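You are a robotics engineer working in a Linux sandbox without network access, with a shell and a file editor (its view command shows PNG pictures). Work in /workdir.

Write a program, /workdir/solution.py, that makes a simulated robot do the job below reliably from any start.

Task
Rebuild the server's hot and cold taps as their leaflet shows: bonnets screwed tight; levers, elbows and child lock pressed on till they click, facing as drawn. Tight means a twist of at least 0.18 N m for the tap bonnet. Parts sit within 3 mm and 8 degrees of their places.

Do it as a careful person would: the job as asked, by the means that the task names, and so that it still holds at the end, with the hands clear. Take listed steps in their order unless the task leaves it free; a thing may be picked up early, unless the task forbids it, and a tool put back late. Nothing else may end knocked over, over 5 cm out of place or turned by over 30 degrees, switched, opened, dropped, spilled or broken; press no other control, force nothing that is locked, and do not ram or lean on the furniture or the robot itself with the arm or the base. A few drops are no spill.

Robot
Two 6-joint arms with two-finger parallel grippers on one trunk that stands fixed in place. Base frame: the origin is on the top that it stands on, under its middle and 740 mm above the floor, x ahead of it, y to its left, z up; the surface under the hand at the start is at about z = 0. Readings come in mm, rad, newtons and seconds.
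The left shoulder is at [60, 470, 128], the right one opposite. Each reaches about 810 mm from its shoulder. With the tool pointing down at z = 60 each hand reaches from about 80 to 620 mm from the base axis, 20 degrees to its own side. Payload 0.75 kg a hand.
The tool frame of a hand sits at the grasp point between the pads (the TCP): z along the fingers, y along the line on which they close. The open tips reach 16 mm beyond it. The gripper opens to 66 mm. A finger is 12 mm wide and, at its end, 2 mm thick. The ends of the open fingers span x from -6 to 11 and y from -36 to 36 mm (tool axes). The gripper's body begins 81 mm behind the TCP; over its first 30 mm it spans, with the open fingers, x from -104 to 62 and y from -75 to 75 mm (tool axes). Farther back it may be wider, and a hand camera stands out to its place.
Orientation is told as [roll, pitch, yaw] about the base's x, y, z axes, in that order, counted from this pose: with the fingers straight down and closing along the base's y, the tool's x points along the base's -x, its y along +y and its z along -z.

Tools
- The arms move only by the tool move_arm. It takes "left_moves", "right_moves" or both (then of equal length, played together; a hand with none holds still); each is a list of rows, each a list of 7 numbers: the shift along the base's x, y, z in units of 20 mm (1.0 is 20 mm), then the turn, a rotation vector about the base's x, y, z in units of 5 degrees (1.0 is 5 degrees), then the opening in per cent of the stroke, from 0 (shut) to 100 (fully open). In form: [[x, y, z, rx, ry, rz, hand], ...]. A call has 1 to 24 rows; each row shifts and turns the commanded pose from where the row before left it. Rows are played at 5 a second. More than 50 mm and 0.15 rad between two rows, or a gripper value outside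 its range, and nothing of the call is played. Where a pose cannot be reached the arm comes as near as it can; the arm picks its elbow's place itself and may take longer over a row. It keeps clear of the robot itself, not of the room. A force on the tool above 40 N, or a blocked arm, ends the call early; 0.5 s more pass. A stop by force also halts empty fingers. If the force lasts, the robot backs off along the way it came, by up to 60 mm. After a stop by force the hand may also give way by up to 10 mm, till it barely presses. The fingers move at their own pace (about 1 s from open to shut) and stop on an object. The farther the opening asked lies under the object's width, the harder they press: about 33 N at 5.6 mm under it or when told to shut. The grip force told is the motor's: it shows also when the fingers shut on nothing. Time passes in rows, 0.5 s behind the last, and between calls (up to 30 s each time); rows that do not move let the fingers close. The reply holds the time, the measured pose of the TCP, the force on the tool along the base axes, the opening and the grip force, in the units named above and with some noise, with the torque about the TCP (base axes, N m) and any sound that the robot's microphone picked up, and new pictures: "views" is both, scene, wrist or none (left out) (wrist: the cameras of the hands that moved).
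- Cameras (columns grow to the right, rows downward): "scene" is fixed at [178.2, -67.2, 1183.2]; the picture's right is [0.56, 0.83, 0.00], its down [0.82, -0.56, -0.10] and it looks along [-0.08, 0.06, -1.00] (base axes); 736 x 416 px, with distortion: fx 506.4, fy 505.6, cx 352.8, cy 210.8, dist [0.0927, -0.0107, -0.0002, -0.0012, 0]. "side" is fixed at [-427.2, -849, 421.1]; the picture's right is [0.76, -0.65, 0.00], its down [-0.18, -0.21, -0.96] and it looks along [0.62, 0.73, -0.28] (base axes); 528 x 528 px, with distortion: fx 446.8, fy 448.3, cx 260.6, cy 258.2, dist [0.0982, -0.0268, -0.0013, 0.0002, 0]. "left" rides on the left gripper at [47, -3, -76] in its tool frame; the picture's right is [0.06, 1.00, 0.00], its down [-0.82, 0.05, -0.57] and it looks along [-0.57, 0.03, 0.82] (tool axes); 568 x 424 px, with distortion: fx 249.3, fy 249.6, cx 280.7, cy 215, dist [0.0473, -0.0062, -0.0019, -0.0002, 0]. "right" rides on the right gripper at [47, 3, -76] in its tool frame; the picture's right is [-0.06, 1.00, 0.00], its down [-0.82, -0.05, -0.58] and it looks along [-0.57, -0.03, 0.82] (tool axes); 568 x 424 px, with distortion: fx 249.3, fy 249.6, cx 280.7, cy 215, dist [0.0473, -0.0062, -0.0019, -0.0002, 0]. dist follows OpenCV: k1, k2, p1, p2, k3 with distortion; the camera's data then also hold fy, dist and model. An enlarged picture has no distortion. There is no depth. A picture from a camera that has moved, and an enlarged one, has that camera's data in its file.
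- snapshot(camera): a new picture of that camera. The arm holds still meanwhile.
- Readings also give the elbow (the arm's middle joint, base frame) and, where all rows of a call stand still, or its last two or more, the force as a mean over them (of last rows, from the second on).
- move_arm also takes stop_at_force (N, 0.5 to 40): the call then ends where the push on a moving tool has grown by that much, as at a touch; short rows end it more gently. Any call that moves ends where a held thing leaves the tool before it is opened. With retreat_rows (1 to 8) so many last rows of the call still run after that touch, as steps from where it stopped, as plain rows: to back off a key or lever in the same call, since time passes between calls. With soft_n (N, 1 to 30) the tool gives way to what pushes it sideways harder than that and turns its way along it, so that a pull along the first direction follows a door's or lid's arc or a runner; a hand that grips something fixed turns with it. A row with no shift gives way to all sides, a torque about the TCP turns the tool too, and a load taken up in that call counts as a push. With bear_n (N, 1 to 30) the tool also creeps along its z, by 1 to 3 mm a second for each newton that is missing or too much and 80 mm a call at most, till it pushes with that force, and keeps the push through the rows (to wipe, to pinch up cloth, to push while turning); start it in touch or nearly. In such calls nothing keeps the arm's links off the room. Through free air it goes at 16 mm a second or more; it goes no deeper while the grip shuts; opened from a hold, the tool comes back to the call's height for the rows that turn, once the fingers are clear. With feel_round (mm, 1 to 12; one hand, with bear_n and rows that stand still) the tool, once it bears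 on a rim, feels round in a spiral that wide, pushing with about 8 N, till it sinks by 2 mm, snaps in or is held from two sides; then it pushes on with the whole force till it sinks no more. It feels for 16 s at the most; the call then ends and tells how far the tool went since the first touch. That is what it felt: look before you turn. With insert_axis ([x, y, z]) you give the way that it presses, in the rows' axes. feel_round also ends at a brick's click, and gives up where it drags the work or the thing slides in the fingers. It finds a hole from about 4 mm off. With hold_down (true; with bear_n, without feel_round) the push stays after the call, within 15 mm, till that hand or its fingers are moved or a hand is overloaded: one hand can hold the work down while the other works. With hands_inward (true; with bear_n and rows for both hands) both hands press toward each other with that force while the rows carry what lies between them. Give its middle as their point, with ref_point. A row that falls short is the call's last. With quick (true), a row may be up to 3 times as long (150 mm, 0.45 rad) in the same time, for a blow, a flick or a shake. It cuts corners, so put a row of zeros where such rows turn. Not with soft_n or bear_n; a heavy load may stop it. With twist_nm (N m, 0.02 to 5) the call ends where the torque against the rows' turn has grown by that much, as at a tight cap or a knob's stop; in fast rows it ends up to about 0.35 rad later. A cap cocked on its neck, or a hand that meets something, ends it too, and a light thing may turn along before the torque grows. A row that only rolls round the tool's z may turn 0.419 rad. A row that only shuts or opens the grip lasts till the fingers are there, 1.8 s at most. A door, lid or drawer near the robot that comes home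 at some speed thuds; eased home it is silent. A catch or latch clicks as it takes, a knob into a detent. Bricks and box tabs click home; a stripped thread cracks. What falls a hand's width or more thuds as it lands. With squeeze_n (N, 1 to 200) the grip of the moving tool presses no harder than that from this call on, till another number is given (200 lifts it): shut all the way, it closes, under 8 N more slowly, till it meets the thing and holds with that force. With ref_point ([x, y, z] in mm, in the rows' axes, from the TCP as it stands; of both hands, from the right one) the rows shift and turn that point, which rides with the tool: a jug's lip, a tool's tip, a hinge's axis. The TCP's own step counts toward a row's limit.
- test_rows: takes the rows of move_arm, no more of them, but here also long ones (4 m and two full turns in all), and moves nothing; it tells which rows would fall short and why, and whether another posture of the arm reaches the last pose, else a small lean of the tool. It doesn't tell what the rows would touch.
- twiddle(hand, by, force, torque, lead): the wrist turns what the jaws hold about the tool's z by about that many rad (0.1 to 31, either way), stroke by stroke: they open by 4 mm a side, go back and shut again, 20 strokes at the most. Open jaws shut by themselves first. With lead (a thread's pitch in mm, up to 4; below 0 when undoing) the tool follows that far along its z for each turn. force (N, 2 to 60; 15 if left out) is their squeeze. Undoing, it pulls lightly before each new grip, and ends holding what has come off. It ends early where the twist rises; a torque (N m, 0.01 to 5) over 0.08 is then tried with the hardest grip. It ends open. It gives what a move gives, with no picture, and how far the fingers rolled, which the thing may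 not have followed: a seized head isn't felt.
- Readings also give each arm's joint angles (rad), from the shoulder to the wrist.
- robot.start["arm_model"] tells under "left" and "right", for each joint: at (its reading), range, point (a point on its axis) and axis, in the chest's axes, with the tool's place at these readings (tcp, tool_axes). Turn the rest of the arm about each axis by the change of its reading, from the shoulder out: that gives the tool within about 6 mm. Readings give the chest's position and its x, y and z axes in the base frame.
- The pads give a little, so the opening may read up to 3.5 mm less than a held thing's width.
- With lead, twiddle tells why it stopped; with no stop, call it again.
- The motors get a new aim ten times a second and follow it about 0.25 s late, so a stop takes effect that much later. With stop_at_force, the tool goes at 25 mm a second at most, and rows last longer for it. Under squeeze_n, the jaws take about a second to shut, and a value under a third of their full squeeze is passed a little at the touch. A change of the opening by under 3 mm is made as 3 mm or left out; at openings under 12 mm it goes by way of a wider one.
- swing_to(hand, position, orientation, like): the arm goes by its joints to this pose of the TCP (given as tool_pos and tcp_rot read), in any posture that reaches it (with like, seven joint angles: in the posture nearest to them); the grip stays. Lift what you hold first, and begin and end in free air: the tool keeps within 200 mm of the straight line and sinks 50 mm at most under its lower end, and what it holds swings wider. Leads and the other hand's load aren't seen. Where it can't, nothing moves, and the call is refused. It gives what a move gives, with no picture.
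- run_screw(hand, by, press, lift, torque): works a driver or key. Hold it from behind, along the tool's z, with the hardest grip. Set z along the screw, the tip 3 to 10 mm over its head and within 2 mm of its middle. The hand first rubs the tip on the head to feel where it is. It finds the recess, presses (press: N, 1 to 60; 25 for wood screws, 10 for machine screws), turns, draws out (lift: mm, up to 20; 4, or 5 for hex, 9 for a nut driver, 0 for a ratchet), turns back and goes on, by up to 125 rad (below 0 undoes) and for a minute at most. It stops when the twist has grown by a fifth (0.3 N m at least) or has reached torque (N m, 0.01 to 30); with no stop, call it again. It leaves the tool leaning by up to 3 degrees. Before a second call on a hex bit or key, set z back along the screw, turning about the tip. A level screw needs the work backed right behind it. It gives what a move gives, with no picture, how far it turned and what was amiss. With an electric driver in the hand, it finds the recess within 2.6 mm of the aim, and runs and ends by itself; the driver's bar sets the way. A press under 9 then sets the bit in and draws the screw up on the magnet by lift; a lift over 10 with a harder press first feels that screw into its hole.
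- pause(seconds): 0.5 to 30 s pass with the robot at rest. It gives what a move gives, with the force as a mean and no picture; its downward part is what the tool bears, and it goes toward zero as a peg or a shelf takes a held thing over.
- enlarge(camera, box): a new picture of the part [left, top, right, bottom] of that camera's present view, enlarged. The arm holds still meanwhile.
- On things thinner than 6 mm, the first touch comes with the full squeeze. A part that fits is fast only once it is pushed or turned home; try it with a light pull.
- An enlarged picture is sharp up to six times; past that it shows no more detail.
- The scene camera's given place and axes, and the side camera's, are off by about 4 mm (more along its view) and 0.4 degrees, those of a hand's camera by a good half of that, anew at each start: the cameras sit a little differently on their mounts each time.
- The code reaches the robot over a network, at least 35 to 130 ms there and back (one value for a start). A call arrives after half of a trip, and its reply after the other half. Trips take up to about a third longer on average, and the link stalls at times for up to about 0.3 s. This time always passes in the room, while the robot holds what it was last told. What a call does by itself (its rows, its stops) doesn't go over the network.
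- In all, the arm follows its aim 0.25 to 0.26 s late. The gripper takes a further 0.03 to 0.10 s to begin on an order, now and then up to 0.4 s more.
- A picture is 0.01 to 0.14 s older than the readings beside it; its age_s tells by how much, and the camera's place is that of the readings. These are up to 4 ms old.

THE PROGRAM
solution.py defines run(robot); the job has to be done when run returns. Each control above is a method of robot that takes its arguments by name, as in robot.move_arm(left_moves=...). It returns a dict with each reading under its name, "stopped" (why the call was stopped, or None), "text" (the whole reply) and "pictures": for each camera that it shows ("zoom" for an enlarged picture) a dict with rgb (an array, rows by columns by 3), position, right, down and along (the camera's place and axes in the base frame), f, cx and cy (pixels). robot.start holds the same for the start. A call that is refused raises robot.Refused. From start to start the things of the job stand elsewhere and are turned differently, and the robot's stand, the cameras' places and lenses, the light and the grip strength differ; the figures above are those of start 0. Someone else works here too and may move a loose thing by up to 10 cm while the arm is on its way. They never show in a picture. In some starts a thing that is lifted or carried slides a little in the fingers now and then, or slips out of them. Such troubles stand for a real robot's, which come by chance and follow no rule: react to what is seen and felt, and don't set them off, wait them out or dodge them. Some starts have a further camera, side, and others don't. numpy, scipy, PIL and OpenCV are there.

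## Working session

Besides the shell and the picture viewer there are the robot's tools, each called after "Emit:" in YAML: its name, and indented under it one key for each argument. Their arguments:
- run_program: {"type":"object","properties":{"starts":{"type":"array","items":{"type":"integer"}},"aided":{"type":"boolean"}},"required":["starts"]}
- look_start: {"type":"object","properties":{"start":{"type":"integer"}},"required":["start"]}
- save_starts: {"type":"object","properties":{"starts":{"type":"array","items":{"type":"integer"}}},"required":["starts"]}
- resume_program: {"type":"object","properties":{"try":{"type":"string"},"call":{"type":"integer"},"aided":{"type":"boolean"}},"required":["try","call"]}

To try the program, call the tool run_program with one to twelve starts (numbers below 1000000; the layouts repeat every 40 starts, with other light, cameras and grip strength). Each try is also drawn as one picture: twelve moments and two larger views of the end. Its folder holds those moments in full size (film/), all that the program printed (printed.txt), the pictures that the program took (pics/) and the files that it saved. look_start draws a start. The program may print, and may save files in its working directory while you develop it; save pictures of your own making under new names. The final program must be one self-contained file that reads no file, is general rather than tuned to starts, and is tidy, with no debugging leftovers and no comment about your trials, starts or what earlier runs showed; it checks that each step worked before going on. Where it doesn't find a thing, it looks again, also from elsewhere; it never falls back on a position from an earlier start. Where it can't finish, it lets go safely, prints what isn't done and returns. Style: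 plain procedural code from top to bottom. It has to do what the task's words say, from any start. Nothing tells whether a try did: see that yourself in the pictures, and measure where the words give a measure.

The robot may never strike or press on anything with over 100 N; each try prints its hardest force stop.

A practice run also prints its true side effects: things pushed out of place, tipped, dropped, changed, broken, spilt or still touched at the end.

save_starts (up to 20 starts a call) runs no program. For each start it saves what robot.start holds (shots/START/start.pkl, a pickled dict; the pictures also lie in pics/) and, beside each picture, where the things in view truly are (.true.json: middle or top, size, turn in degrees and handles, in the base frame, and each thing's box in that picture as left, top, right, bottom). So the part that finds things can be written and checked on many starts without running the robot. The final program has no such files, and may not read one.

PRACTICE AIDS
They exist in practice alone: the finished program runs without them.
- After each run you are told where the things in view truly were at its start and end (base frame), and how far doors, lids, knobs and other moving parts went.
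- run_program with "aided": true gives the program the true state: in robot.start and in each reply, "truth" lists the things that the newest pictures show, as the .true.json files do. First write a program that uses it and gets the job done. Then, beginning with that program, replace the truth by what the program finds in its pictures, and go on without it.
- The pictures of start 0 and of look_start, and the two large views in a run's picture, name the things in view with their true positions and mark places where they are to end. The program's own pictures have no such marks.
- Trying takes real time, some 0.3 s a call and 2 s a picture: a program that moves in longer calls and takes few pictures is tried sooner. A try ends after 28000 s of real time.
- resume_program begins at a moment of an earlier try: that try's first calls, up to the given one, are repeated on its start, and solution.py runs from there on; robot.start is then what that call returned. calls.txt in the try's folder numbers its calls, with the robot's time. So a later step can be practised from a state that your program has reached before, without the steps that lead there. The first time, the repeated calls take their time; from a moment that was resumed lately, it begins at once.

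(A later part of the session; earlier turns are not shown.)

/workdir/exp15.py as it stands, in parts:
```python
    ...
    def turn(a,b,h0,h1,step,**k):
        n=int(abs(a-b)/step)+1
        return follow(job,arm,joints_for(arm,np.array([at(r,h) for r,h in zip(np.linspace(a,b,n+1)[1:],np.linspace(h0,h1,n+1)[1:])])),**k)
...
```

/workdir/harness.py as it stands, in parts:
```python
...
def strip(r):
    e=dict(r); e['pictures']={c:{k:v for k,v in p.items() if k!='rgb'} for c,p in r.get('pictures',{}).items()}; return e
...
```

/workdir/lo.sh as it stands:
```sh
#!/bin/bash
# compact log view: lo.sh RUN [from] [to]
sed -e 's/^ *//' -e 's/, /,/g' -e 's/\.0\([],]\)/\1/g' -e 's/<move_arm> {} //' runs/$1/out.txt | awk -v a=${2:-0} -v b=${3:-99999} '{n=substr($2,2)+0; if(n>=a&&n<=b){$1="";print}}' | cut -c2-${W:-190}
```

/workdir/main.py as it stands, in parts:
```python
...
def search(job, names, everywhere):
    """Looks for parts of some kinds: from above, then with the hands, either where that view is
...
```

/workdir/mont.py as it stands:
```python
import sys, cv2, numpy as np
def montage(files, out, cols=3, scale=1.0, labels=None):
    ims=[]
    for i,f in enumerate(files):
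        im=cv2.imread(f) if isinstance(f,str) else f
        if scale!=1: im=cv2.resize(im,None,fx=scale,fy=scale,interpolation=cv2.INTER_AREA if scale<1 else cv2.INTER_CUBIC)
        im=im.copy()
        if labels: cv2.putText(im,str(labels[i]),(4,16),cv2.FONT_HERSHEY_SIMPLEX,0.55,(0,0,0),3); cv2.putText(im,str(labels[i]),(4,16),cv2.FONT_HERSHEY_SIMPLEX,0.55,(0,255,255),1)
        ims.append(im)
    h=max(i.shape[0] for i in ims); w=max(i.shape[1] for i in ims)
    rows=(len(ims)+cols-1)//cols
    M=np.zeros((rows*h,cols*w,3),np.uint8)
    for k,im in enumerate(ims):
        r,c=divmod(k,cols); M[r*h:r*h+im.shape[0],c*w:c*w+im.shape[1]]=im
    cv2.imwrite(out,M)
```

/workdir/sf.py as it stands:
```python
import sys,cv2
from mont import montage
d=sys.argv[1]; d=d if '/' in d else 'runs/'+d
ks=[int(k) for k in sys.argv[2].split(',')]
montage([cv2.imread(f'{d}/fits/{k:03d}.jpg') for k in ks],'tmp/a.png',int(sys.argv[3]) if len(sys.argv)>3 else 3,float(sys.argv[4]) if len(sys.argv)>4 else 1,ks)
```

```bash
cd /workdir && for s in 1 2 3 6; do echo == $s; ./lo.sh 035_start$s | sed -n '/STEP ring/,/STEP bonnet/p' | grep "INSPECT\|held\|settle" | cut -c1-125 | head -12; done; python sf.py 035_start6 48,49,50,51,52 3 1
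```

```text
== 1
#214 held q0.80 w4.5 d [-0.6,0.1,0.2] [0,-1,0] pic48
#216 held q0.59 w4.5 d [0,-0.1,0.1] [0,0,0] pic49
#218 held q0.59 w4.5 d [-0,0.1,-0] [0,0,0] pic50
#220 held q0.65 w4.5 d [-0,-0,-0] [0,0,0] pic51
#230 INSPECT ring -1 True q0.72 col1.00 [-0.3,-0.6,-1.2] tilt0 turn0 us q0.84 [-0.5,0.3,0.6] pic52 TRUE [242,-59] z[66,71] ya
#244 held q0.82 w4.5 d [-1,0.1,0.3] [1,-1,-1] pic56
#246 held q0.67 w4.5 d [-0.1,-0.1,0.3] [0,-1,0] pic57
#248 held q0.64 w4.5 d [0,0,-0.1] [0,0,0] pic58
#250 held q0.69 w4.5 d [-0,-0,-0] [0,0,0] pic59
#256 INSPECT ring 1 True q0.88 col0.96 [0.4,-0.7,-1.3] tilt1 turn0 us q0.82 [-0.2,0,0.6] pic60 TRUE [242,37] z[66,71] yaw-123
== 2
#226 held q0.84 w4.3 d [-0.5,0.2,0.4] [0,0,0] pic48
#228 held q0.64 w4.3 d [0,-0,0] [0,0,0] pic49
#230 held q0.65 w4.3 d [-0,0,-0] [0,0,0] pic50
#232 held q0.68 w4.3 d [-0,-0,0] [0,0,0] pic51
#237 INSPECT ring -1 True q0.75 col1.00 [0,-0.1,-0.9] tilt0 turn0 us q0.81 [0.3,-0.1,0.8] pic52 TRUE [292,-58] z[66,71] yaw-7
#254 held q0.80 w4.7 d [-2.1,0.1,0.3] [1,-1,-1] pic56
#256 held q0.65 w4.7 d [-0.1,-0.1,0.3] [0,-1,0] pic57
#258 held q0.60 w4.7 d [0,0,-0.1] [0,0,0] pic58
#260 held q0.67 w4.7 d [-0,0,-0.1] [0,0,0] pic59
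#266 INSPECT ring 1 True q0.79 col1.00 [-0.1,-0.3,8.9] tilt17 turn0 us q0.76 [0.2,0.2,0.3] pic60 TRUE [293,38] z[70,88] yaw-8
#274 INSPECT ring 1 True q0.84 col0.91 [-0.5,0,-1.4] tilt2 turn0 us q0.73 [0.2,0.2,-0.4] pic61 TRUE [291,38] z[66,71] yaw-81 
== 3
#218 held q0.83 w4.6 d [-1.1,0.1,0.1] [0,0,-1] pic48
#220 held q0.70 w4.6 d [0,-0,0.1] [0,0,0] pic49
#222 held q0.61 w4.6 d [-0,0,-0.1] [0,0,0] pic50
#224 held q0.68 w4.6 d [0,0,-0.1] [0,0,0] pic51
#231 INSPECT ring -1 True q0.82 col1.00 [-0.5,0.8,-0.5] tilt0 turn0 us q0.83 [-0,0.2,0.2] pic52 TRUE [291,-7] z[66,71] yaw-91
#241 held q0.83 w4.6 d [-1,0.1,0.3] [1,0,-1] pic55
#243 held q0.75 w4.6 d [-0,-0.1,0.2] [0,0,0] pic56
#245 held q0.77 w4.6 d [-0,0,-0.1] [0,0,0] pic57
#247 held q0.72 w4.6 d [-0,-0,-0] [0,0,0] pic58
#256 INSPECT ring 1 True q0.83 col1.00 [0.2,1,-1] tilt0 turn0 us q0.77 [-0.2,0.2,-0] pic59 TRUE [292,89] z[66,71] yaw-89 tilt
== 6
#218 held q0.85 w4.3 d [-0.6,0.4,0.3] [0,0,0] pic48
#220 held q0.74 w4.3 d [-0,-0,0.2] [0,-1,0] pic49
#222 held q0.74 w4.3 d [0,0,-0.1] [0,0,0] pic50
#224 held q0.74 w4.3 d [-0,-0,-0.1] [0,0,0] pic51
#231 INSPECT ring 1 True q0.80 col0.99 [1.5,0.5,10.9] tilt36 turn0 us q0.75 [-0.5,-0.2,0.6] pic52 TRUE [245,39] z[62,97] yaw-
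#241 INSPECT ring 1 True q0.80 col1.00 [1.5,0.6,10.9] tilt36 turn0 us q0.74 [-0.3,-0.4,0.7] pic53 TRUE [245,39] z[62,97] yaw-
#249 INSPECT ring 1 True q0.81 col1.00 [1.5,0.5,11] tilt36 turn0 us q0.76 [-0.6,-0.3,0.3] pic54 TRUE [245,39] z[62,97] yaw-12
#258 INSPECT ring 1 True q0.81 col1.00 [1.5,0.5,10.9] tilt36 turn0 us q0.75 [-0.3,-0.4,0.3] pic55 TRUE [245,39] z[62,97] yaw-
#269 INSPECT ring 1 True q0.81 col0.99 [1.5,0.6,10.9] tilt36 turn0 us q0.75 [-0.3,-0.5,0.4] pic56 TRUE [245,39] z[62,97] yaw-
```

View /workdir/tmp/a.png

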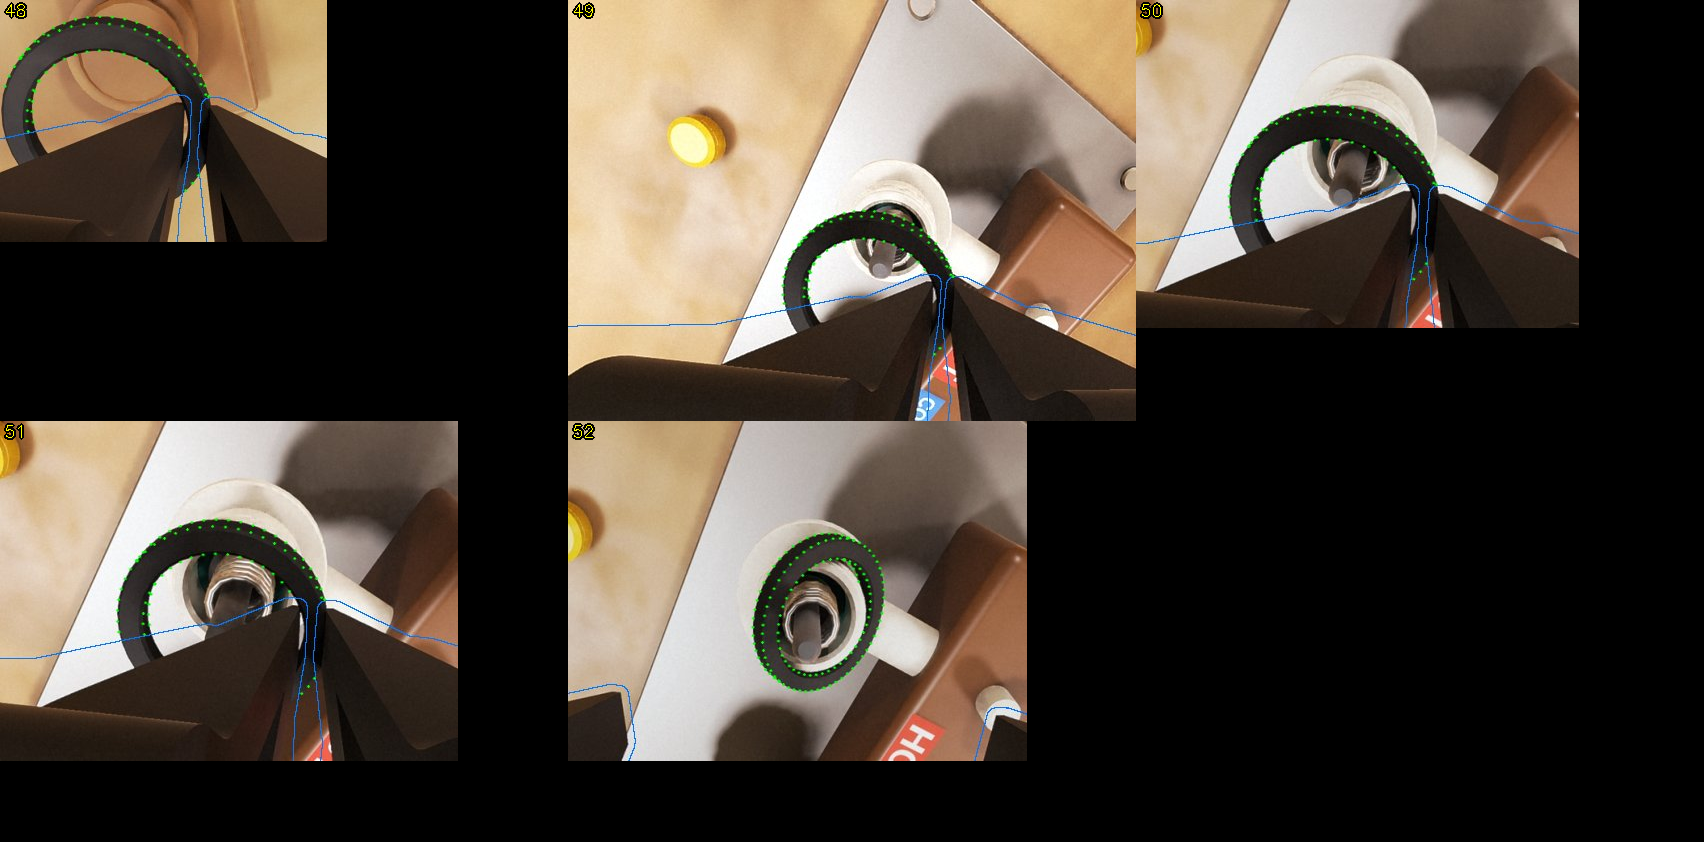

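```bash
cd /workdir
cat > an.py <<'E'
"""dev: anomalies of a batch"""
import sys,glob,re
for d in sorted(glob.glob('runs/%s*'%sys.argv[1]),key=lambda d:int(d.split('start')[1])):
    L=open(d+'/out.txt').read().split('\n'); out=[]; step=''; n={}
    for l in L:
        l=re.sub(r'\.0([\],])',r'\1',l.strip().replace(', ',',')); t=l.split(None,1)[-1] if l else ''
        t=re.sub(' +',' ',t).replace('<move_arm> {} ','')
        m=re.search(r'STEP (.*) cpu',t)
        if m: step=m.group(1)
        bad=re.search(r'FAILED|NOT HELD|False|stopped|PUT BACK|thud|crack|REFUSED|failed|reach|Error|ABORT|HOOK|logerr|missing \[\'',t) and 'play' not in t
        m=re.search(r'INSPECT (.*?) -?1 True q(\S+).* tilt(\d+) turn(-?\d+)',t)
        if m and (int(m.group(3))>7 or float(m.group(2))<.55 or (abs(int(m.group(4)))>3 and re.search('lever|elbow',m.group(1)))): bad=1
        m=re.search(r'held q(\S+) w\S+ d \[(.*?)\] \[(.*?)\]',t)
        if m and (float(m.group(1))<.5 or max(abs(float(x)) for x in m.group(2).split(','))>2.5 or max(abs(float(x)) for x in m.group(3).split(','))>4): bad=1
        if 'SEARCHED [' in t: bad=1
        if 'snap' in t: bad=0
        if bad:
            k=(step,re.sub(r'[-\d.]+','',t)[:25]); n[k]=n.get(k,0)+1
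            if n[k]<=2: out.append('  '+step[:6]+' '+re.sub(r'us q\S+ \S+ ','',t).replace('out of reach,approached as far as the arm can','OOR')[:int(sys.argv[2]) if len(sys.argv)>2 else 140])
    print(d[5:],L[-2].strip()); print('\n'.join(out))
E
python an.py 035_start1; python an.py 035_start2
```

```text
035_start1 1504.6 #874 END cpu 170
  red le #677 settle failed [2.2,0.2]
  red le #682 INSPECT red lever 1 True q0.87 col1.00 [0.1,0.2,1.3] tilt5 turn-14 pic122 TRUE [221,43] z[92,124] yaw-105 tilt6
  lock #745 INSPECT lock 1 False q0.12 col0.02 [0.3,-0.7,0.8] tilt0 turn0 pic131 TRUE [192,-377] z[0,14] yaw14 tilt0
  lock #831 SEARCHED ['lock'] missing [] ['lock[187,-377,7] q0.70n']
  lock #833 look False q0.89 col0.00 d [0,0,0] pic133
  lock #834 MOVE FAILED
  lock #840 INSPECT lock 1 False q0.60 col0.00 [-1.3,1.8,12.6] tilt23 turn1 pic135 TRUE [192,-377] z[0,14] yaw14 tilt0
  lock #874 DEV ABORT
035_start2 1354.5 #898 END cpu 166
  stem #122 settle failed [2.7,1.4]
  ring #266 INSPECT ring 1 True q0.79 col1.00 [-0.1,-0.3,8.9] tilt17 turn0 pic60 TRUE [293,38] z[70,88] yaw-81 tilt18
  red le #686 settle failed [2.2,2.1]
  blue l #734 INSPECT blue lever -1 True q0.94 col1.00 [0.3,-0,1.1] tilt5 turn-23 pic129 TRUE [273,-50] z[92,117] yaw-113 tilt6
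  lock #763 look False q0.91 col0.00 d [0,0,0] pic133
  lock #764 MOVE FAILED
  lock #770 look False q0.91 col0.00 d [0,0,0] pic136
  lock #771 MOVE FAILED
  lock #897 INSTALL FAILED lock
```

```bash
cd /workdir && wc -l src/*.py && cat src/a_geometry.py src/b_models.py
```

```text
  196 src/a_geometry.py
  160 src/b_models.py
  193 src/c_vision.py
  204 src/d_arms.py
  111 src/e_room.py
   90 src/f_calibration.py
  215 src/g_finding.py
  172 src/h_planning.py
  139 src/i_searching.py
  214 src/j_handling.py
  193 src/k_fastening.py
   81 src/l_job.py
 1968 total
"""Rebuilds the server's hot and cold taps as their leaflet shows.

Things are located by fitting their outlines to the edges in pictures. The tap unit itself
serves to calibrate both arms. Lengths are in mm; a pose is a 4 x 4 matrix in the base frame.
"""
from types import SimpleNamespace as Record

import cv2
import numpy as np
from scipy.optimize import least_squares
from scipy.spatial.transform import Rotation

inv = np.linalg.inv
norm = np.linalg.norm


# ---------------------------------------------------------------------------------- geometry

def unit(v):
    v = np.asarray(v, float)
    return v / np.maximum(norm(v, axis=-1, keepdims=True), 1e-12)


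def pose_of(axes, place):
    pose = np.zeros(np.shape(axes)[:-2] + (4, 4))
    pose[..., :3, :3], pose[..., :3, 3], pose[..., 3, 3] = axes, place, 1
    return pose


def frame(place=(0, 0, 0), degrees=(0, 0, 0)):
    """The pose at a place, turned by a rotation vector in degrees."""
    return pose_of(Rotation.from_rotvec(np.radians(degrees)).as_matrix(), place)


def motion(six):
    """The pose for a shift and a rotation vector in rad."""
    return pose_of(Rotation.from_rotvec(six[..., 3:]).as_matrix(), six[..., :3])


def six_of(pose):
    turn = Rotation.from_matrix(pose[..., :3, :3]).as_rotvec()
    return np.concatenate([pose[..., :3, 3], turn], -1)


def apply(pose, points):
    return np.asarray(points, float) @ pose[:3, :3].T + pose[:3, 3]


def lifted(pose, height):
    return frame((0, 0, height)) @ pose


def angle_between(a, b):
    return np.degrees(np.arccos(np.clip(np.sum(unit(a) * unit(b), -1), -1, 1)))


def heading(v):
    return np.degrees(np.arctan2(v[1], v[0]))


# ------------------------------------------------------------------------------------ shapes
# A shape is a list of pieces: turned bodies, boxes and drawn lines.

def turned(profile, rings=(), bore=(), at=np.eye(4)):
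    """A body about z. Profile, visible rings and bore are lists of (height, radius)."""
    profile = np.array(profile, float)
    low, high, radius = profile[0, 0], profile[-1, 0], profile[:, 1].max()
    return Record(form="turned", at=at, profile=profile, rings=rings, bore=np.array(bore, float),
                  middle=np.array([0, 0, (low + high) / 2]),
                  half=np.array([radius, radius, (high - low) / 2]))


def box(half, at, rounding=0.0):
    return Record(form="box", at=at, middle=np.zeros(3), half=np.array(half, float),
                  rounding=rounding)


def drawn(points):
    return Record(form="drawn", at=np.eye(4), points=np.array(points, float))


def placed(shape, pose):
    return [Record(**{**vars(piece), "at": pose @ piece.at}) for piece in shape]


def solid(shape):
    return [piece for piece in shape if piece.form != "drawn"]


def middle_of(shape):
    corners = np.vstack([apply(p.at, p.middle + p.half * np.array([[1], [-1]]))
                         for p in solid(shape)])
    return (corners.min(0) + corners.max(0)) / 2


def hull_points(piece):
    """Points whose convex hull is the piece, with some more along its length."""
    if piece.form == "box":
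        steps = np.linspace(-1, 1, 4)
        return apply(piece.at, piece.half * np.stack(np.meshgrid(*[steps] * 3), -1).reshape(-1, 3))
    z = np.r_[piece.profile[:, 0], np.linspace(*piece.profile[[0, -1], 0], 5)][:, None]
    r, a = np.interp(z, *piece.profile.T), np.radians(np.arange(0, 360, 15))
    return apply(piece.at, np.stack([r * np.cos(a), r * np.sin(a), z + 0 * a], -1).reshape(-1, 3))


def heights_of(shape, pose):
    z = apply(pose, np.vstack([hull_points(piece) for piece in solid(shape)]))[:, 2]
    return z.min(), z.max()


def inner_points(shape):
    points = []
    for piece in solid(shape):
        steps = np.stack(np.meshgrid(*[np.linspace(-0.85, 0.85, 6)] * 3), -1).reshape(-1, 3)
        grid = apply(piece.at, piece.middle + piece.half * steps)
        points.append(grid[encloses(piece, grid)])
    return np.vstack(points)


def round_about(point, radius):
    return point + radius * np.vstack([np.eye(3), -np.eye(3)])


def encloses(piece, points, skin=0.15):
    p = apply(inv(piece.at), points)
    if piece.form == "box":
        return distance_to(piece, points) < -skin
    z, r = p[..., 2], np.hypot(p[..., 0], p[..., 1])
    wall = np.minimum(np.interp(z - skin, *piece.profile.T), np.interp(z + skin, *piece.profile.T))
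    inside = (np.abs(z - piece.middle[2]) < piece.half[2] - skin) & (r < wall - skin)
    return inside & (r > np.interp(z, *piece.bore.T) + skin) if len(piece.bore) else inside


def distance_to(piece, points):
    """Signed distance to a box, or to the cylinder round a turned body."""
    p = np.abs(apply(inv(piece.at), points) - piece.middle)
    if piece.form == "box":
        d = p - (piece.half - piece.rounding)
        return norm(np.maximum(d, 0), axis=-1) + np.minimum(d.max(-1), 0) - piece.rounding
    side, end = np.hypot(p[..., 0], p[..., 1]) - piece.half[0], p[..., 2] - piece.half[2]
    outside = np.hypot(np.maximum(side, 0), np.maximum(end, 0))
    return outside + np.minimum(np.maximum(side, end), 0)


def along_line(a, b, step):
    count = max(1, int(norm(b - a) / step))
    share = (np.arange(count) + 0.5)[:, None] / count
    return a + (b - a) * share, np.tile(unit(b - a), (count, 1))


def edges_of(piece, eye, step):
    """Points and directions along the edges that a piece shows to an eye."""
    eye = apply(inv(piece.at), eye)
    found = [(np.zeros((0, 3)), np.zeros((0, 3)))]
    if piece.form == "drawn":
        found += [along_line(a, b, step) for a, b in zip(piece.points, piece.points[1:])]
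    elif piece.form == "turned":
        for z, r in piece.rings:
            a = np.linspace(0, 2 * np.pi, max(10, int(2 * np.pi * r / step)), endpoint=False)
            c, s = np.cos(a), np.sin(a)
            found.append((np.c_[r * c, r * s, z + 0 * a], np.c_[-s, c, 0 * a]))
        for (z0, r0), (z1, r1) in zip(piece.profile, piece.profile[1:]):
            cosine = (r0 + (r1 - r0) * (eye[2] - z0) / (z1 - z0)) / max(norm(eye[:2]), 1e-6)
            if z1 - z0 > 1.2 and abs(cosine) < 1:
                for a in np.arctan2(eye[1], eye[0]) + np.arccos(cosine) * np.array([1, -1]):
                    out = np.array([np.cos(a), np.sin(a), 0])
                    found.append(along_line(out * r0 + [0, 0, z0], out * r1 + [0, 0, z1], step))
    else:
        core = np.diag(piece.half - piece.rounding)
        for i in range(3):
            for a, b in ((1, 1), (1, -1), (-1, 1), (-1, -1)):
                u, v = a * core[(i + 1) % 3], b * core[(i + 2) % 3]
                out = unit(np.cross(core[i], u + v - eye))
                out *= np.sign(out @ (unit(u) + unit(v)))
                if piece.rounding == 0 or min(out @ u, out @ v) >= 0:
                    middle = u + v + piece.rounding * out
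                    found.append(along_line(middle - core[i], middle + core[i], step))
    points, directions = (np.vstack(x) for x in zip(*found))
    return apply(piece.at, points), directions @ piece.at[:3, :3].T


def hidden_by(shape, points, eye):
    rays = unit(eye - points)
    hidden = np.zeros(len(points), bool)
    for piece in solid(shape):
        to_middle = apply(piece.at, piece.middle) - points
        nearest = np.sum(to_middle * rays, 1)
        chord = np.sqrt(np.maximum(piece.half @ piece.half - np.sum(to_middle ** 2, 1)
                                   + nearest ** 2, 0))
        ask = ~hidden & (chord > 0) & (nearest + chord > 0.4)
        first, last = np.maximum(nearest - chord, 0.4)[ask], (nearest + chord)[ask]
        steps = first[:, None] + (last - first)[:, None] * np.linspace(0, 1, 30) ** 1.5
        samples = points[ask, None] + rays[ask, None] * steps[..., None]
        hidden[ask] = encloses(piece, samples).any(1)
    return hidden


# -------------------------------------------------------------------------------- the things
# The tap unit's frame lies on the top between the taps, with x toward the manifold and y toward
# the hot tap. A part's frame lies in the middle of its underside, turned as when it is fitted.

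HOT, COLD = 1, -1
TAP_Y, POST_X, RIM_Z, MANIFOLD_Z = 48.0, 62.0, 82.0, 63.9
PEDESTAL = np.array([48.0, 0, 18])
COIL_PITCH = 2.9


def tap_unit():
    shape = [box((19.9, 84.85, 29.95), frame((59.9, 0, 33.95)), 5.5),
             box((64.3, 114.3, 2), frame((28.3, 0, 2)), 0.5)]
    for side in (HOT, COLD):
        y = side * TAP_Y
        label = [(45.7, 3.8), (58, 3.8), (58, 34.2), (45.7, 34.2), (45.7, 3.8)]
        shape += [
            turned([(21.5, 5.84), (34.5, 7.6), (44, 15.17), (62.1, 15.17)],
                   [(21.5, 5.84), (44, 15.17)], [(49.9, -1), (50, 10.27)], frame((0, y, 0))),
            turned([(62.15, 19.12), (65.05, 19.12)], [(62.15, 19.12), (65.05, 19.12)],
                   [(0, 10.27)], frame((0, y, 0))),
            turned([(65.05, 13.82), (81.2, 13.82), (RIM_Z, 13)], [(80.6, 10.27)],
                   [(80.6, 10.27), (RIM_Z, 11.5)], frame((0, y, 0))),
            turned([(MANIFOLD_Z, 5.08), (74.3, 5.08)], [(MANIFOLD_Z, 5.08)], (),
                   frame((POST_X, y, 0))),
            turned([(13, 7.6), (40, 7.6)], [(40, 7.6)], (), frame((0, y, 50.75), (0, 90, 0))),
            drawn([(a, side * b, MANIFOLD_Z) for a, b in label])]
        shape += [turned([(4, 4.44), (5, 4.44)], [(5, 4.44)], (), frame((x, side * 104.25, 0)))
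                  for x in (-26.35, 82.7)]
    return shape


def lever_shape(with_peg):
    shape = [turned([(0, 11), (18.8, 11)], [(0, 11), (18.8, 11)]),
             box((12, 8.95, 5.25), frame((-21, 0, 5.2)), 1.4),
             box((11.8, 12.9, 5.35), frame((-40.05, 0, 5.15)), 3.6)]
    return shape + [turned([(18.8, 3), (24.8, 3), (25.8, 2)], [(25.8, 2)])] * with_peg


def elbow_shape():
    outlet = frame((0, 0, 20.5), (0, 90, 0))
    return [turned([(0.35, 8.95), (25, 8.95), (28, 5.9)], [(0.35, 8.95), (14, 8.95), (28, 5.9)],
                   [(14, 6), (14.1, -1)]),
            turned([(7, 6.2), (28.5, 6.2)], [(28.5, 6.2)], (), outlet),
            turned([(19.85, 8.9), (22, 8.9)], [(19.85, 8.9), (22, 8.9)], (), outlet)]


UNIT = tap_unit()
UNIT_MIDDLE = frame((30, 0, 50))

SHAPES = {
    "cup": [turned([(0, 8.4), (1.55, 9.93), (19.5, 9.93), (20, 9.5)],
                   [(1.55, 9.93), (6.15, 9.93), (19.5, 9.93), (20, 4.8), (18.45, 3.26)],
                   [(5.9, -1), (6, 3.26), (18.45, 3.26), (20, 4.8)])],
    "stem": [turned([(0, 3), (14.1, 3)], [(0, 3)]),
             turned([(14.1, 7), (16.7, 7)], [(14.1, 7), (16.7, 7)]),
             turned([(16.7, 3), (50.8, 3), (52, 1.8)], [(52, 1.8)])],
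    "spring": [turned([(0.7, 6.5), (15, 6.5)], [(0.7, 6.5), (15, 6.5), (15, 5.05)], [(0, 5.05)])],
    "ring": [turned([(0.5, 18.4), (4.6, 18.4)], [(0.5, 18.4), (4.6, 18.4), (4.5, 14.05), (0.5, 14.05)],
                    [(0, 14.05)])],
    "bonnet": [turned([(0.4, 18.7), (19.5, 18.7), (19.6, 18.5), (22.4, 18.5)],
                      [(0.4, 18.7), (22.3, 18.5), (22.4, 4.05), (0.4, 14.8)],
                      [(19, 14.5), (19.1, 4.05)])],
    "elbow": elbow_shape(),
    "red lever": lever_shape(True),
    "blue lever": lever_shape(False),
    "block": [box((75, 28, 4), frame((0, 0, 4))),
              turned([(8, 16), (18, 16)], [(8, 16), (18, 16)], (), frame((48, 0, 0))),
              turned([(8, 3.5), (16, 3.5)], [(16, 3.5)]),
              turned([(8, 8.5), (18, 8.5)], [(8, 8.5), (18, 8.5), (18, 3.5)], (), frame((-48, 0, 0)))],
    "leaflet": [box((1, 210, 152), frame((76, 0, 132), (0, 30, 0)))],
    "lock": [turned([(0.1, 9), (11.6, 9), (13.6, 7)], [(0.1, 9), (11.6, 9), (13.6, 7), (0, 4.3)],
                    [(8.5, 3.3), (8.6, -1)])],
}

# The edge of a finger near its tip as the hand's camera sees it; y counts from the pad.
FINGER_EDGE = np.array([(13.35, 13.05, -9.35), (8.42, 1.65, 15.97), (8.72, 0, 15.06),
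                        (-1.09, -0.1, 14.85), (-10.05, 2.43, -9.35)])
# Cuts through a finger: z, least and greatest x, inner and outer y.
FINGER_CUTS = np.array([(15.5, -1.1, 8.6, 0, 2), (-9.35, -10.05, 13.35, 2.4, 13.05),
                        (-35, -22.5, 22, 4.8, 23), (-50, -30, 30, 6, 28), (-78, -22, 22, 8, 28)])


def finger_points(points, width):
    return [(points + [0, width / 2, 0]) * [1, side, 1] for side in (1, -1)]


def hand_balls(width):
    """Balls (x, y, z, radius, margin) in the tool frame that cover the hand."""
    balls = []
    for z in (14.6, 12, 8.5, 4, -2, -9, -18, -30, -45, -64):
        low, high, inner, outer = (np.interp(-z, -FINGER_CUTS[:, 0], c) for c in FINGER_CUTS.T[1:])
        r = (outer - inner) / 2
        for x in np.linspace(low + r, high - r, 3):
            balls += [(x, side * (width / 2 + inner + r), z, r, (15 - z) / 25) for side in (1, -1)]
    balls += [(x, y, -90, 14, 4) for x in (-12, 12) for y in np.linspace(-64, 64, 8)]
    balls += [(x, y, z, 16, 5) for x, z in ((-92, -110), (-71, -123)) for y in (-8, 8)]
    balls += [(51, 0, -82, 12, 4), (33, 0, -84, 8, 4), (-45, 0, -122, 16, 5), (-8, 0, -115, 28, 5),
              (0, 0, -150, 32, 6), (0, 0, -195, 42, 8)]
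    return np.array(balls)


PINCH, TIP = np.array([3.7, 0, 14.0]), np.array([3.7, 0, 16.0])
UPRIGHT, LYING, INVERTED = (0, 0, 0), (0, 90, 0), (180, 0, 0)
ANY_HUE = (-180, 540)


def hold(point, width, turns=range(0, 360, 15), axis=(0, 0, 1), cost=0.0, aside=0.0):
    """Frames in a part, with y along the line on which the fingers close, and its width there."""
    frames = [frame(point, np.multiply(axis, turn)) @ frame((0, aside, 0)) for turn in turns]
    return Record(frames=frames, width=width, cost=cost)


def kind(sides, colour, rests, holds, seat, mouth, let_go, squeeze, **more):
    """colour: the range of its lightness, chroma and hue.
    rests: the ways it can rest on a top, as turns about its x, y and z; the usual ones lead.
    seat, mouth, let_go: its underside's height when home, at the first touch and when released.
    clear: the height from which it has to come straight down.
    stir, lead: the circling and the offset toward the camera with which it is put in.
    lean: the most that the tool may lean while it is put in.
    opens: how much the fingers open to let it go.
    top: the height on it where it is pressed home, and the fingers' opening for that.
    """
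    usual = dict(usual=1, x=0.0, round=True, soft=False, clear=mouth, stir=0.6, lead=0.0, lean=30,
                 opens=8, top=None)
    return Record(sides=sides, colour=np.array(colour), rests=rests, holds=holds, seat=seat,
                  mouth=mouth, let_go=let_go, squeeze=squeeze, **{**usual, **more})


def lever_kind(side, colour, tilt):
    return kind([side], colour, [UPRIGHT, (180, -tilt, 0), (90, 0, -2.5), (-90, 0, 2.5)],
                [hold((0, 0, 9), 22, (0, 180, -15, 15, 165, 195)),
                 hold((-18, 0, 5.2), 10.5, (90, -90), (1, 0, 0), 0.5)],
                95, 108.2, 99, 15, round=False, top=(18.8, 13))


# In the leaflet's order.
KINDS = {
    "cup": kind([HOT, COLD], [(15, 101), (12, 150), (160, 215)], [UPRIGHT, LYING, INVERTED],
                [hold((0, 0, 15), 19.8)], 50, RIM_Z, 73, 5, soft=True, stir=1.2, lead=0.7),
    "stem": kind([HOT, COLD], [(0, 72), (0, 19), ANY_HUE], [UPRIGHT, (0, 96.7, 0)],
                 [hold((0, 0, 32), 6), hold((0, 0, 45), 6, cost=0.5)], 56, 70, 60, 10, clear=RIM_Z,
                 lean=60),
    "spring": kind([HOT, COLD], [(0, 101), (0, 24), ANY_HUE], [UPRIGHT, LYING],
                   [hold((0, 0, 9.5), 12.6)], 72.7, 108, 90, 8, usual=2, lean=60),
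    "ring": kind([HOT, COLD], [(0, 55), (0, 15), ANY_HUE], [UPRIGHT],
                 [hold((0, 0, 2.4), 5.3, aside=15.75)], 66, 92.5, 94, 10, clear=108, opens=3),
    "bonnet": kind([HOT, COLD], [(55, 101), (0, 21), ANY_HUE], [UPRIGHT, LYING, INVERTED],
                   [hold((0, 0, 12), 37)], 71, 88, 78, 12, clear=108),
    "elbow": kind([HOT, COLD], [(15, 90), (46, 150), (39, 68)],
                  [(90, 0, -5.3), (-90, 0, 5.3), UPRIGHT],
                  [hold((0, 0, 15), 18, (0, 180)), hold((9.9, 0, 20.35), 37.8, (90, 270), cost=2),
                   hold((0, 0, 14), 28, (90, -90), (1, 0, 0), 2)],
                  64, 76, 67, 6, usual=2, x=POST_X, round=False, soft=True, top=(28, 0)),
    "red lever": lever_kind(HOT, [(15, 95), (22, 150), (5, 43)], 18),
    "blue lever": lever_kind(COLD, [(10, 101), (11, 150), (240, 305)], 12.5),
    "lock": kind([HOT], [(45, 101), (14, 150), (88, 120)], [UPRIGHT, LYING, INVERTED],
                 [hold((0, 0, 6.5), 18)], 114, 121, 117, 12, top=(13.6, 0)),
}
```

```bash
cd /workdir && cat src/j_handling.py
```

```text
# ---------------------------------------------------------------------------------- handling

def miss(arm, goal):
    """How far the pinch lies from where it should: across, and up or down."""
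    error = apply(arm.pose, PINCH) - apply(goal, PINCH)
    return norm(error[:2]), abs(error[2])


def settle(job, arm, goal, across=0.7, along=1.2):
    """Corrects the tool's place a few times. Tells whether it ends at least fairly near."""
    for _ in range(5):
        if np.less(miss(arm, goal), (across, along)).all() or not glide(job, arm, goal, 6.0):
            break
    return np.less(miss(arm, goal), (across + 1.5, along + 2)).all()


def withdraw(job, arm, height=35):
    glide(job, arm, lifted(arm.pose, height), 8)
    if not arm.order_known:
        renew_order(job, arm)


def look_at_part(job, arm, part, reach):
    """Fits a loose part anew in a close picture. Tells whether it is still there."""
    shape, middle = SHAPES[part.kind], place_of(part)
    view = hand_view(job, arm, round_about(middle, footprint(part.kind) / 2 + 15 + reach))
    screens = solid(placed(UNIT, job.unit)) + fitted_pieces(job)
    screens += block_pieces(job) if part.kind != "ring" else []
    found = locate(view, shape, [part.pose], reach, 0.6, part.spread, screens)
    if found.quality < 0.3 or colour_share(view, part.kind, found.pose, screens) < 0.2:
        return False
    part.pose = found.pose
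    return True


def held_shape(arm, plan):
    """Rubber is flattened between the fingers."""
    share = min(arm.width / plan.way.width, 1.0) if KINDS[plan.part.kind].soft else 1.0
    flatten = inv(plan.held) @ np.diag([1, max(share, 0.85), 1, 1]) @ plan.held
    return placed(SHAPES[plan.part.kind], flatten)


def look_in_hand(job, plan, more=()):
    """Fits the held part anew: it may have slid between the pads, or swung about them.
    Returns the picture, which also shows some more points, or None if the part is gone."""
    arm, part = plan.arm, plan.part
    shape, about = held_shape(arm, plan), arm.pose @ frame(PINCH)
    points = apply(arm.pose @ plan.held, inner_points(SHAPES[part.kind]))
    view = hand_view(job, arm, np.vstack([points, round_about(about[:3, 3], 28), *more]))
    scale, widths = scale_at(view, about[:3, 3]), (5, 4, 2.5, 1.5, 1, 1)
    found = fit(view, shape, arm.pose @ plan.held, about, (1, 0.3, 1.5, 1.5, 3, 1.5), None, widths, 0.6)
    if found.quality < 0.72 * plan.quality:
        trials, merit = [], found.quality + 0.08
        for swing in range(-32, 33, 8):
            for depth in (-5, 0, 5):
                pose = about @ frame((0, 0, depth), (0, swing, 0)) @ frame(-PINCH) @ plan.held
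                score, shift = best_shift(view, shape, pose, 4 * scale, max(1, round(scale / 2)), 1.0)
                trials.append((score, swung(view, pose, about[:3, 3], shift)))
        for _, pose in sorted(trials, key=lambda trial: -trial[0])[:3]:
            other = fit(view, shape, pose, about, (2, 0.6, 2.5, 2, 5, 2), None, widths, 0.6)
            moved = six_of(inv(plan.held) @ inv(arm.pose) @ other.pose)
            if other.quality - 0.2 * norm(moved[3:]) > merit:
                found, merit = other, other.quality - 0.2 * norm(moved[3:])
    if found.quality < 0.35 or arm.width < 0.4 * plan.way.width:
        return None
    plan.held, plan.quality = inv(arm.pose) @ found.pose, (plan.quality + found.quality) / 2
    return view


def close_on(job, plan):
    """Shuts the fingers on the part, which centres it between them."""
    arm, part = plan.arm, plan.part
    shut(job, arm, KINDS[part.kind].squeeze)
    plan.held, plan.quality = inv(arm.pose) @ part.pose, 0.75
    plan.held[1, 3] -= apply(plan.held @ plan.way.grip, PINCH)[1]


def pick(job, plan):
    """Takes up a part. Tells whether it is in the hand."""
    arm, part, way = plan.arm, plan.part, plan.way
    take_turn(job, arm)
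    hover = hover_height(part, way.grip)
    top = heights_of(SHAPES[part.kind], part.pose)[1] - apply(part.pose @ way.grip, PINCH)[2]
    plan.start = part.pose @ way.grip
    done = travel(job, arm, joints_for(arm, lifted(plan.start, hover)), way.width + ROOM_FOR_FINGERS)
    for height, reach in ((top + 8, 12), (1.5, 4)):
        if done and not look_at_part(job, arm, part, reach):
            part.near = False
            withdraw(job, arm, 15)
            return False
        plan.start = part.pose @ way.grip
        done = done and glide(job, arm, lifted(plan.start, height), 6)
    if not (done and settle(job, arm, plan.start)):
        job.failed_grips.append(plan.start)
        part.near = False
        withdraw(job, arm, hover)
        return False
    close_on(job, plan)
    forget(job, [part])
    for height, step in ((12, 3), (hover, 8)):
        glide(job, arm, lifted(plan.start, height), step)
    if look_in_hand(job, plan):
        return True
    job.failed_grips.append(plan.start)
    put_back(job, plan)
    return False


def put_back(job, plan):
    """Lets go of whatever is in the hand where the part was taken up, and counts it as lost."""
    arm, part = plan.arm, plan.part
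    if arm.width > 1.5:
        above = lifted(plan.start, hover_height(part, plan.way.grip))
        if norm(miss(arm, above)) < 10 or travel(job, arm, joints_for(arm, above), load=load_of(plan)):
            glide(job, arm, lifted(plan.start, 3), 5, free=False)
    set_grip(job, arm, plan.way.width + ROOM_FOR_FINGERS)
    withdraw(job, arm)
    job.dropped.add(part.kind)
    job.things.append(thing(part.kind, part.pose))


def load_of(plan):
    """Balls (as for the hand) that cover the held part."""
    return [[*apply(plan.held @ piece.at, piece.middle), norm(piece.half), 2]
            for piece in SHAPES[plan.part.kind]]


def carry(job, plan):
    """Brings the held part over its target. Returns the pose that it is to get, or None."""
    arm, target = plan.arm, plan.target
    for _ in range(4):
        held = plan.held
        costs = goal_costs(job, arm, plan.part, inv(held), arm.width, target)
        if costs.min() == np.inf:
            break
        goal = target.poses[costs.argmin()]
        above = lifted(goal @ inv(held), target.rise)
        arrived = travel(job, arm, joints_for(arm, above), load=load_of(plan))
        plan.view = look_in_hand(job, plan, [round_about(goal[:3, 3], 70)])
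        if plan.view is None:
            break
        if arrived and norm(six_of(inv(held) @ plan.held)[3:]) < 0.12:
            return goal
    return None


def unit_shift(job, view, point, screens=()):
    """The small motion by which a picture shows the unit off its place, near some point."""
    found = fit(view, UNIT, job.unit, frame(point), (3, 3, 1.5, 0.4, 0.4, 0.4),
                screens=fitted_pieces(job) + list(screens))
    return found.pose @ inv(job.unit) if found.quality > 0.35 else np.eye(4)


def stir_down(job, arm, start, goal, radius, rows=20):
    """Lowers the tool in small circles, so that the held part's edge doesn't stick on a rim."""
    share = np.arange(1, rows + 1) / rows
    angle, size = np.arange(rows) * 2 * np.pi / 5, radius * np.minimum(1, 2 * (1 - share))
    places = start[:3, 3] + np.outer(share, goal[:3, 3] - start[:3, 3])
    places[:, :2] += size[:, None] * np.c_[np.cos(angle), np.sin(angle)]
    path = joints_for(arm, pose_of(np.tile(goal[:3, :3], (rows, 1, 1)), places))
    return follow(job, arm, path, free=False)


def insert(job, plan, goal):
    """Lowers the held part onto its tap, aiming by what the hand's camera shows."""
    arm, spec, point = plan.arm, KINDS[plan.part.kind], goal[:3, 3]

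    def aim(height):
        screens = placed(SHAPES[plan.part.kind], arm.pose @ plan.held)
        lead = spec.lead * unit(np.cross(arm.pose[:3, 1], [0, 0, -1]))
        seen = unit_shift(job, plan.view, point, screens) @ goal
        return frame(lead + [0, 0, height - spec.let_go]) @ seen @ inv(plan.held)

    for height in sorted({spec.clear + 4, spec.mouth + 4}, reverse=True):
        glide(job, arm, aim(height), 6)
        plan.view = look_in_hand(job, plan, [round_about(point, 40)])
        if plan.view is None:
            withdraw(job, arm)
            return False
    start = aim(spec.mouth + 1.5)
    glide(job, arm, start, 3)
    settle(job, arm, start, 0.5, 1.5)
    if spec.let_go < spec.mouth:
        stir_down(job, arm, start, lifted(start, spec.let_go - spec.mouth - 1.5), spec.stir)
    plan.part.pose = arm.pose @ plan.held
    set_grip(job, arm, max(arm.width, plan.way.width) + spec.opens)
    withdraw(job, arm)
    return True


def put_down(job, plan, goal):
    arm, part, pose = plan.arm, plan.part, goal @ inv(plan.held)
    glide(job, arm, lifted(pose, 6), 6)
    settle(job, arm, lifted(pose, 6), 2, 1.5)
    glide(job, arm, lifted(pose, -0.5), 1.5, free=False)
    set_grip(job, arm, plan.way.width + ROOM_FOR_FINGERS + 4)
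    withdraw(job, arm, 45)
    job.dropped.add(part.kind)
    job.things.append(thing(part.kind, goal))


def move_part(job, plan):
    """Carries out a plan. Tells whether the part was let go at its target."""
    if not pick(job, plan):
        return False
    goal = carry(job, plan)
    if goal is not None and plan.target.side is None:
        put_down(job, plan, goal)
    elif goal is None or not insert(job, plan, goal):
        put_back(job, plan)
        return False
    return True
```

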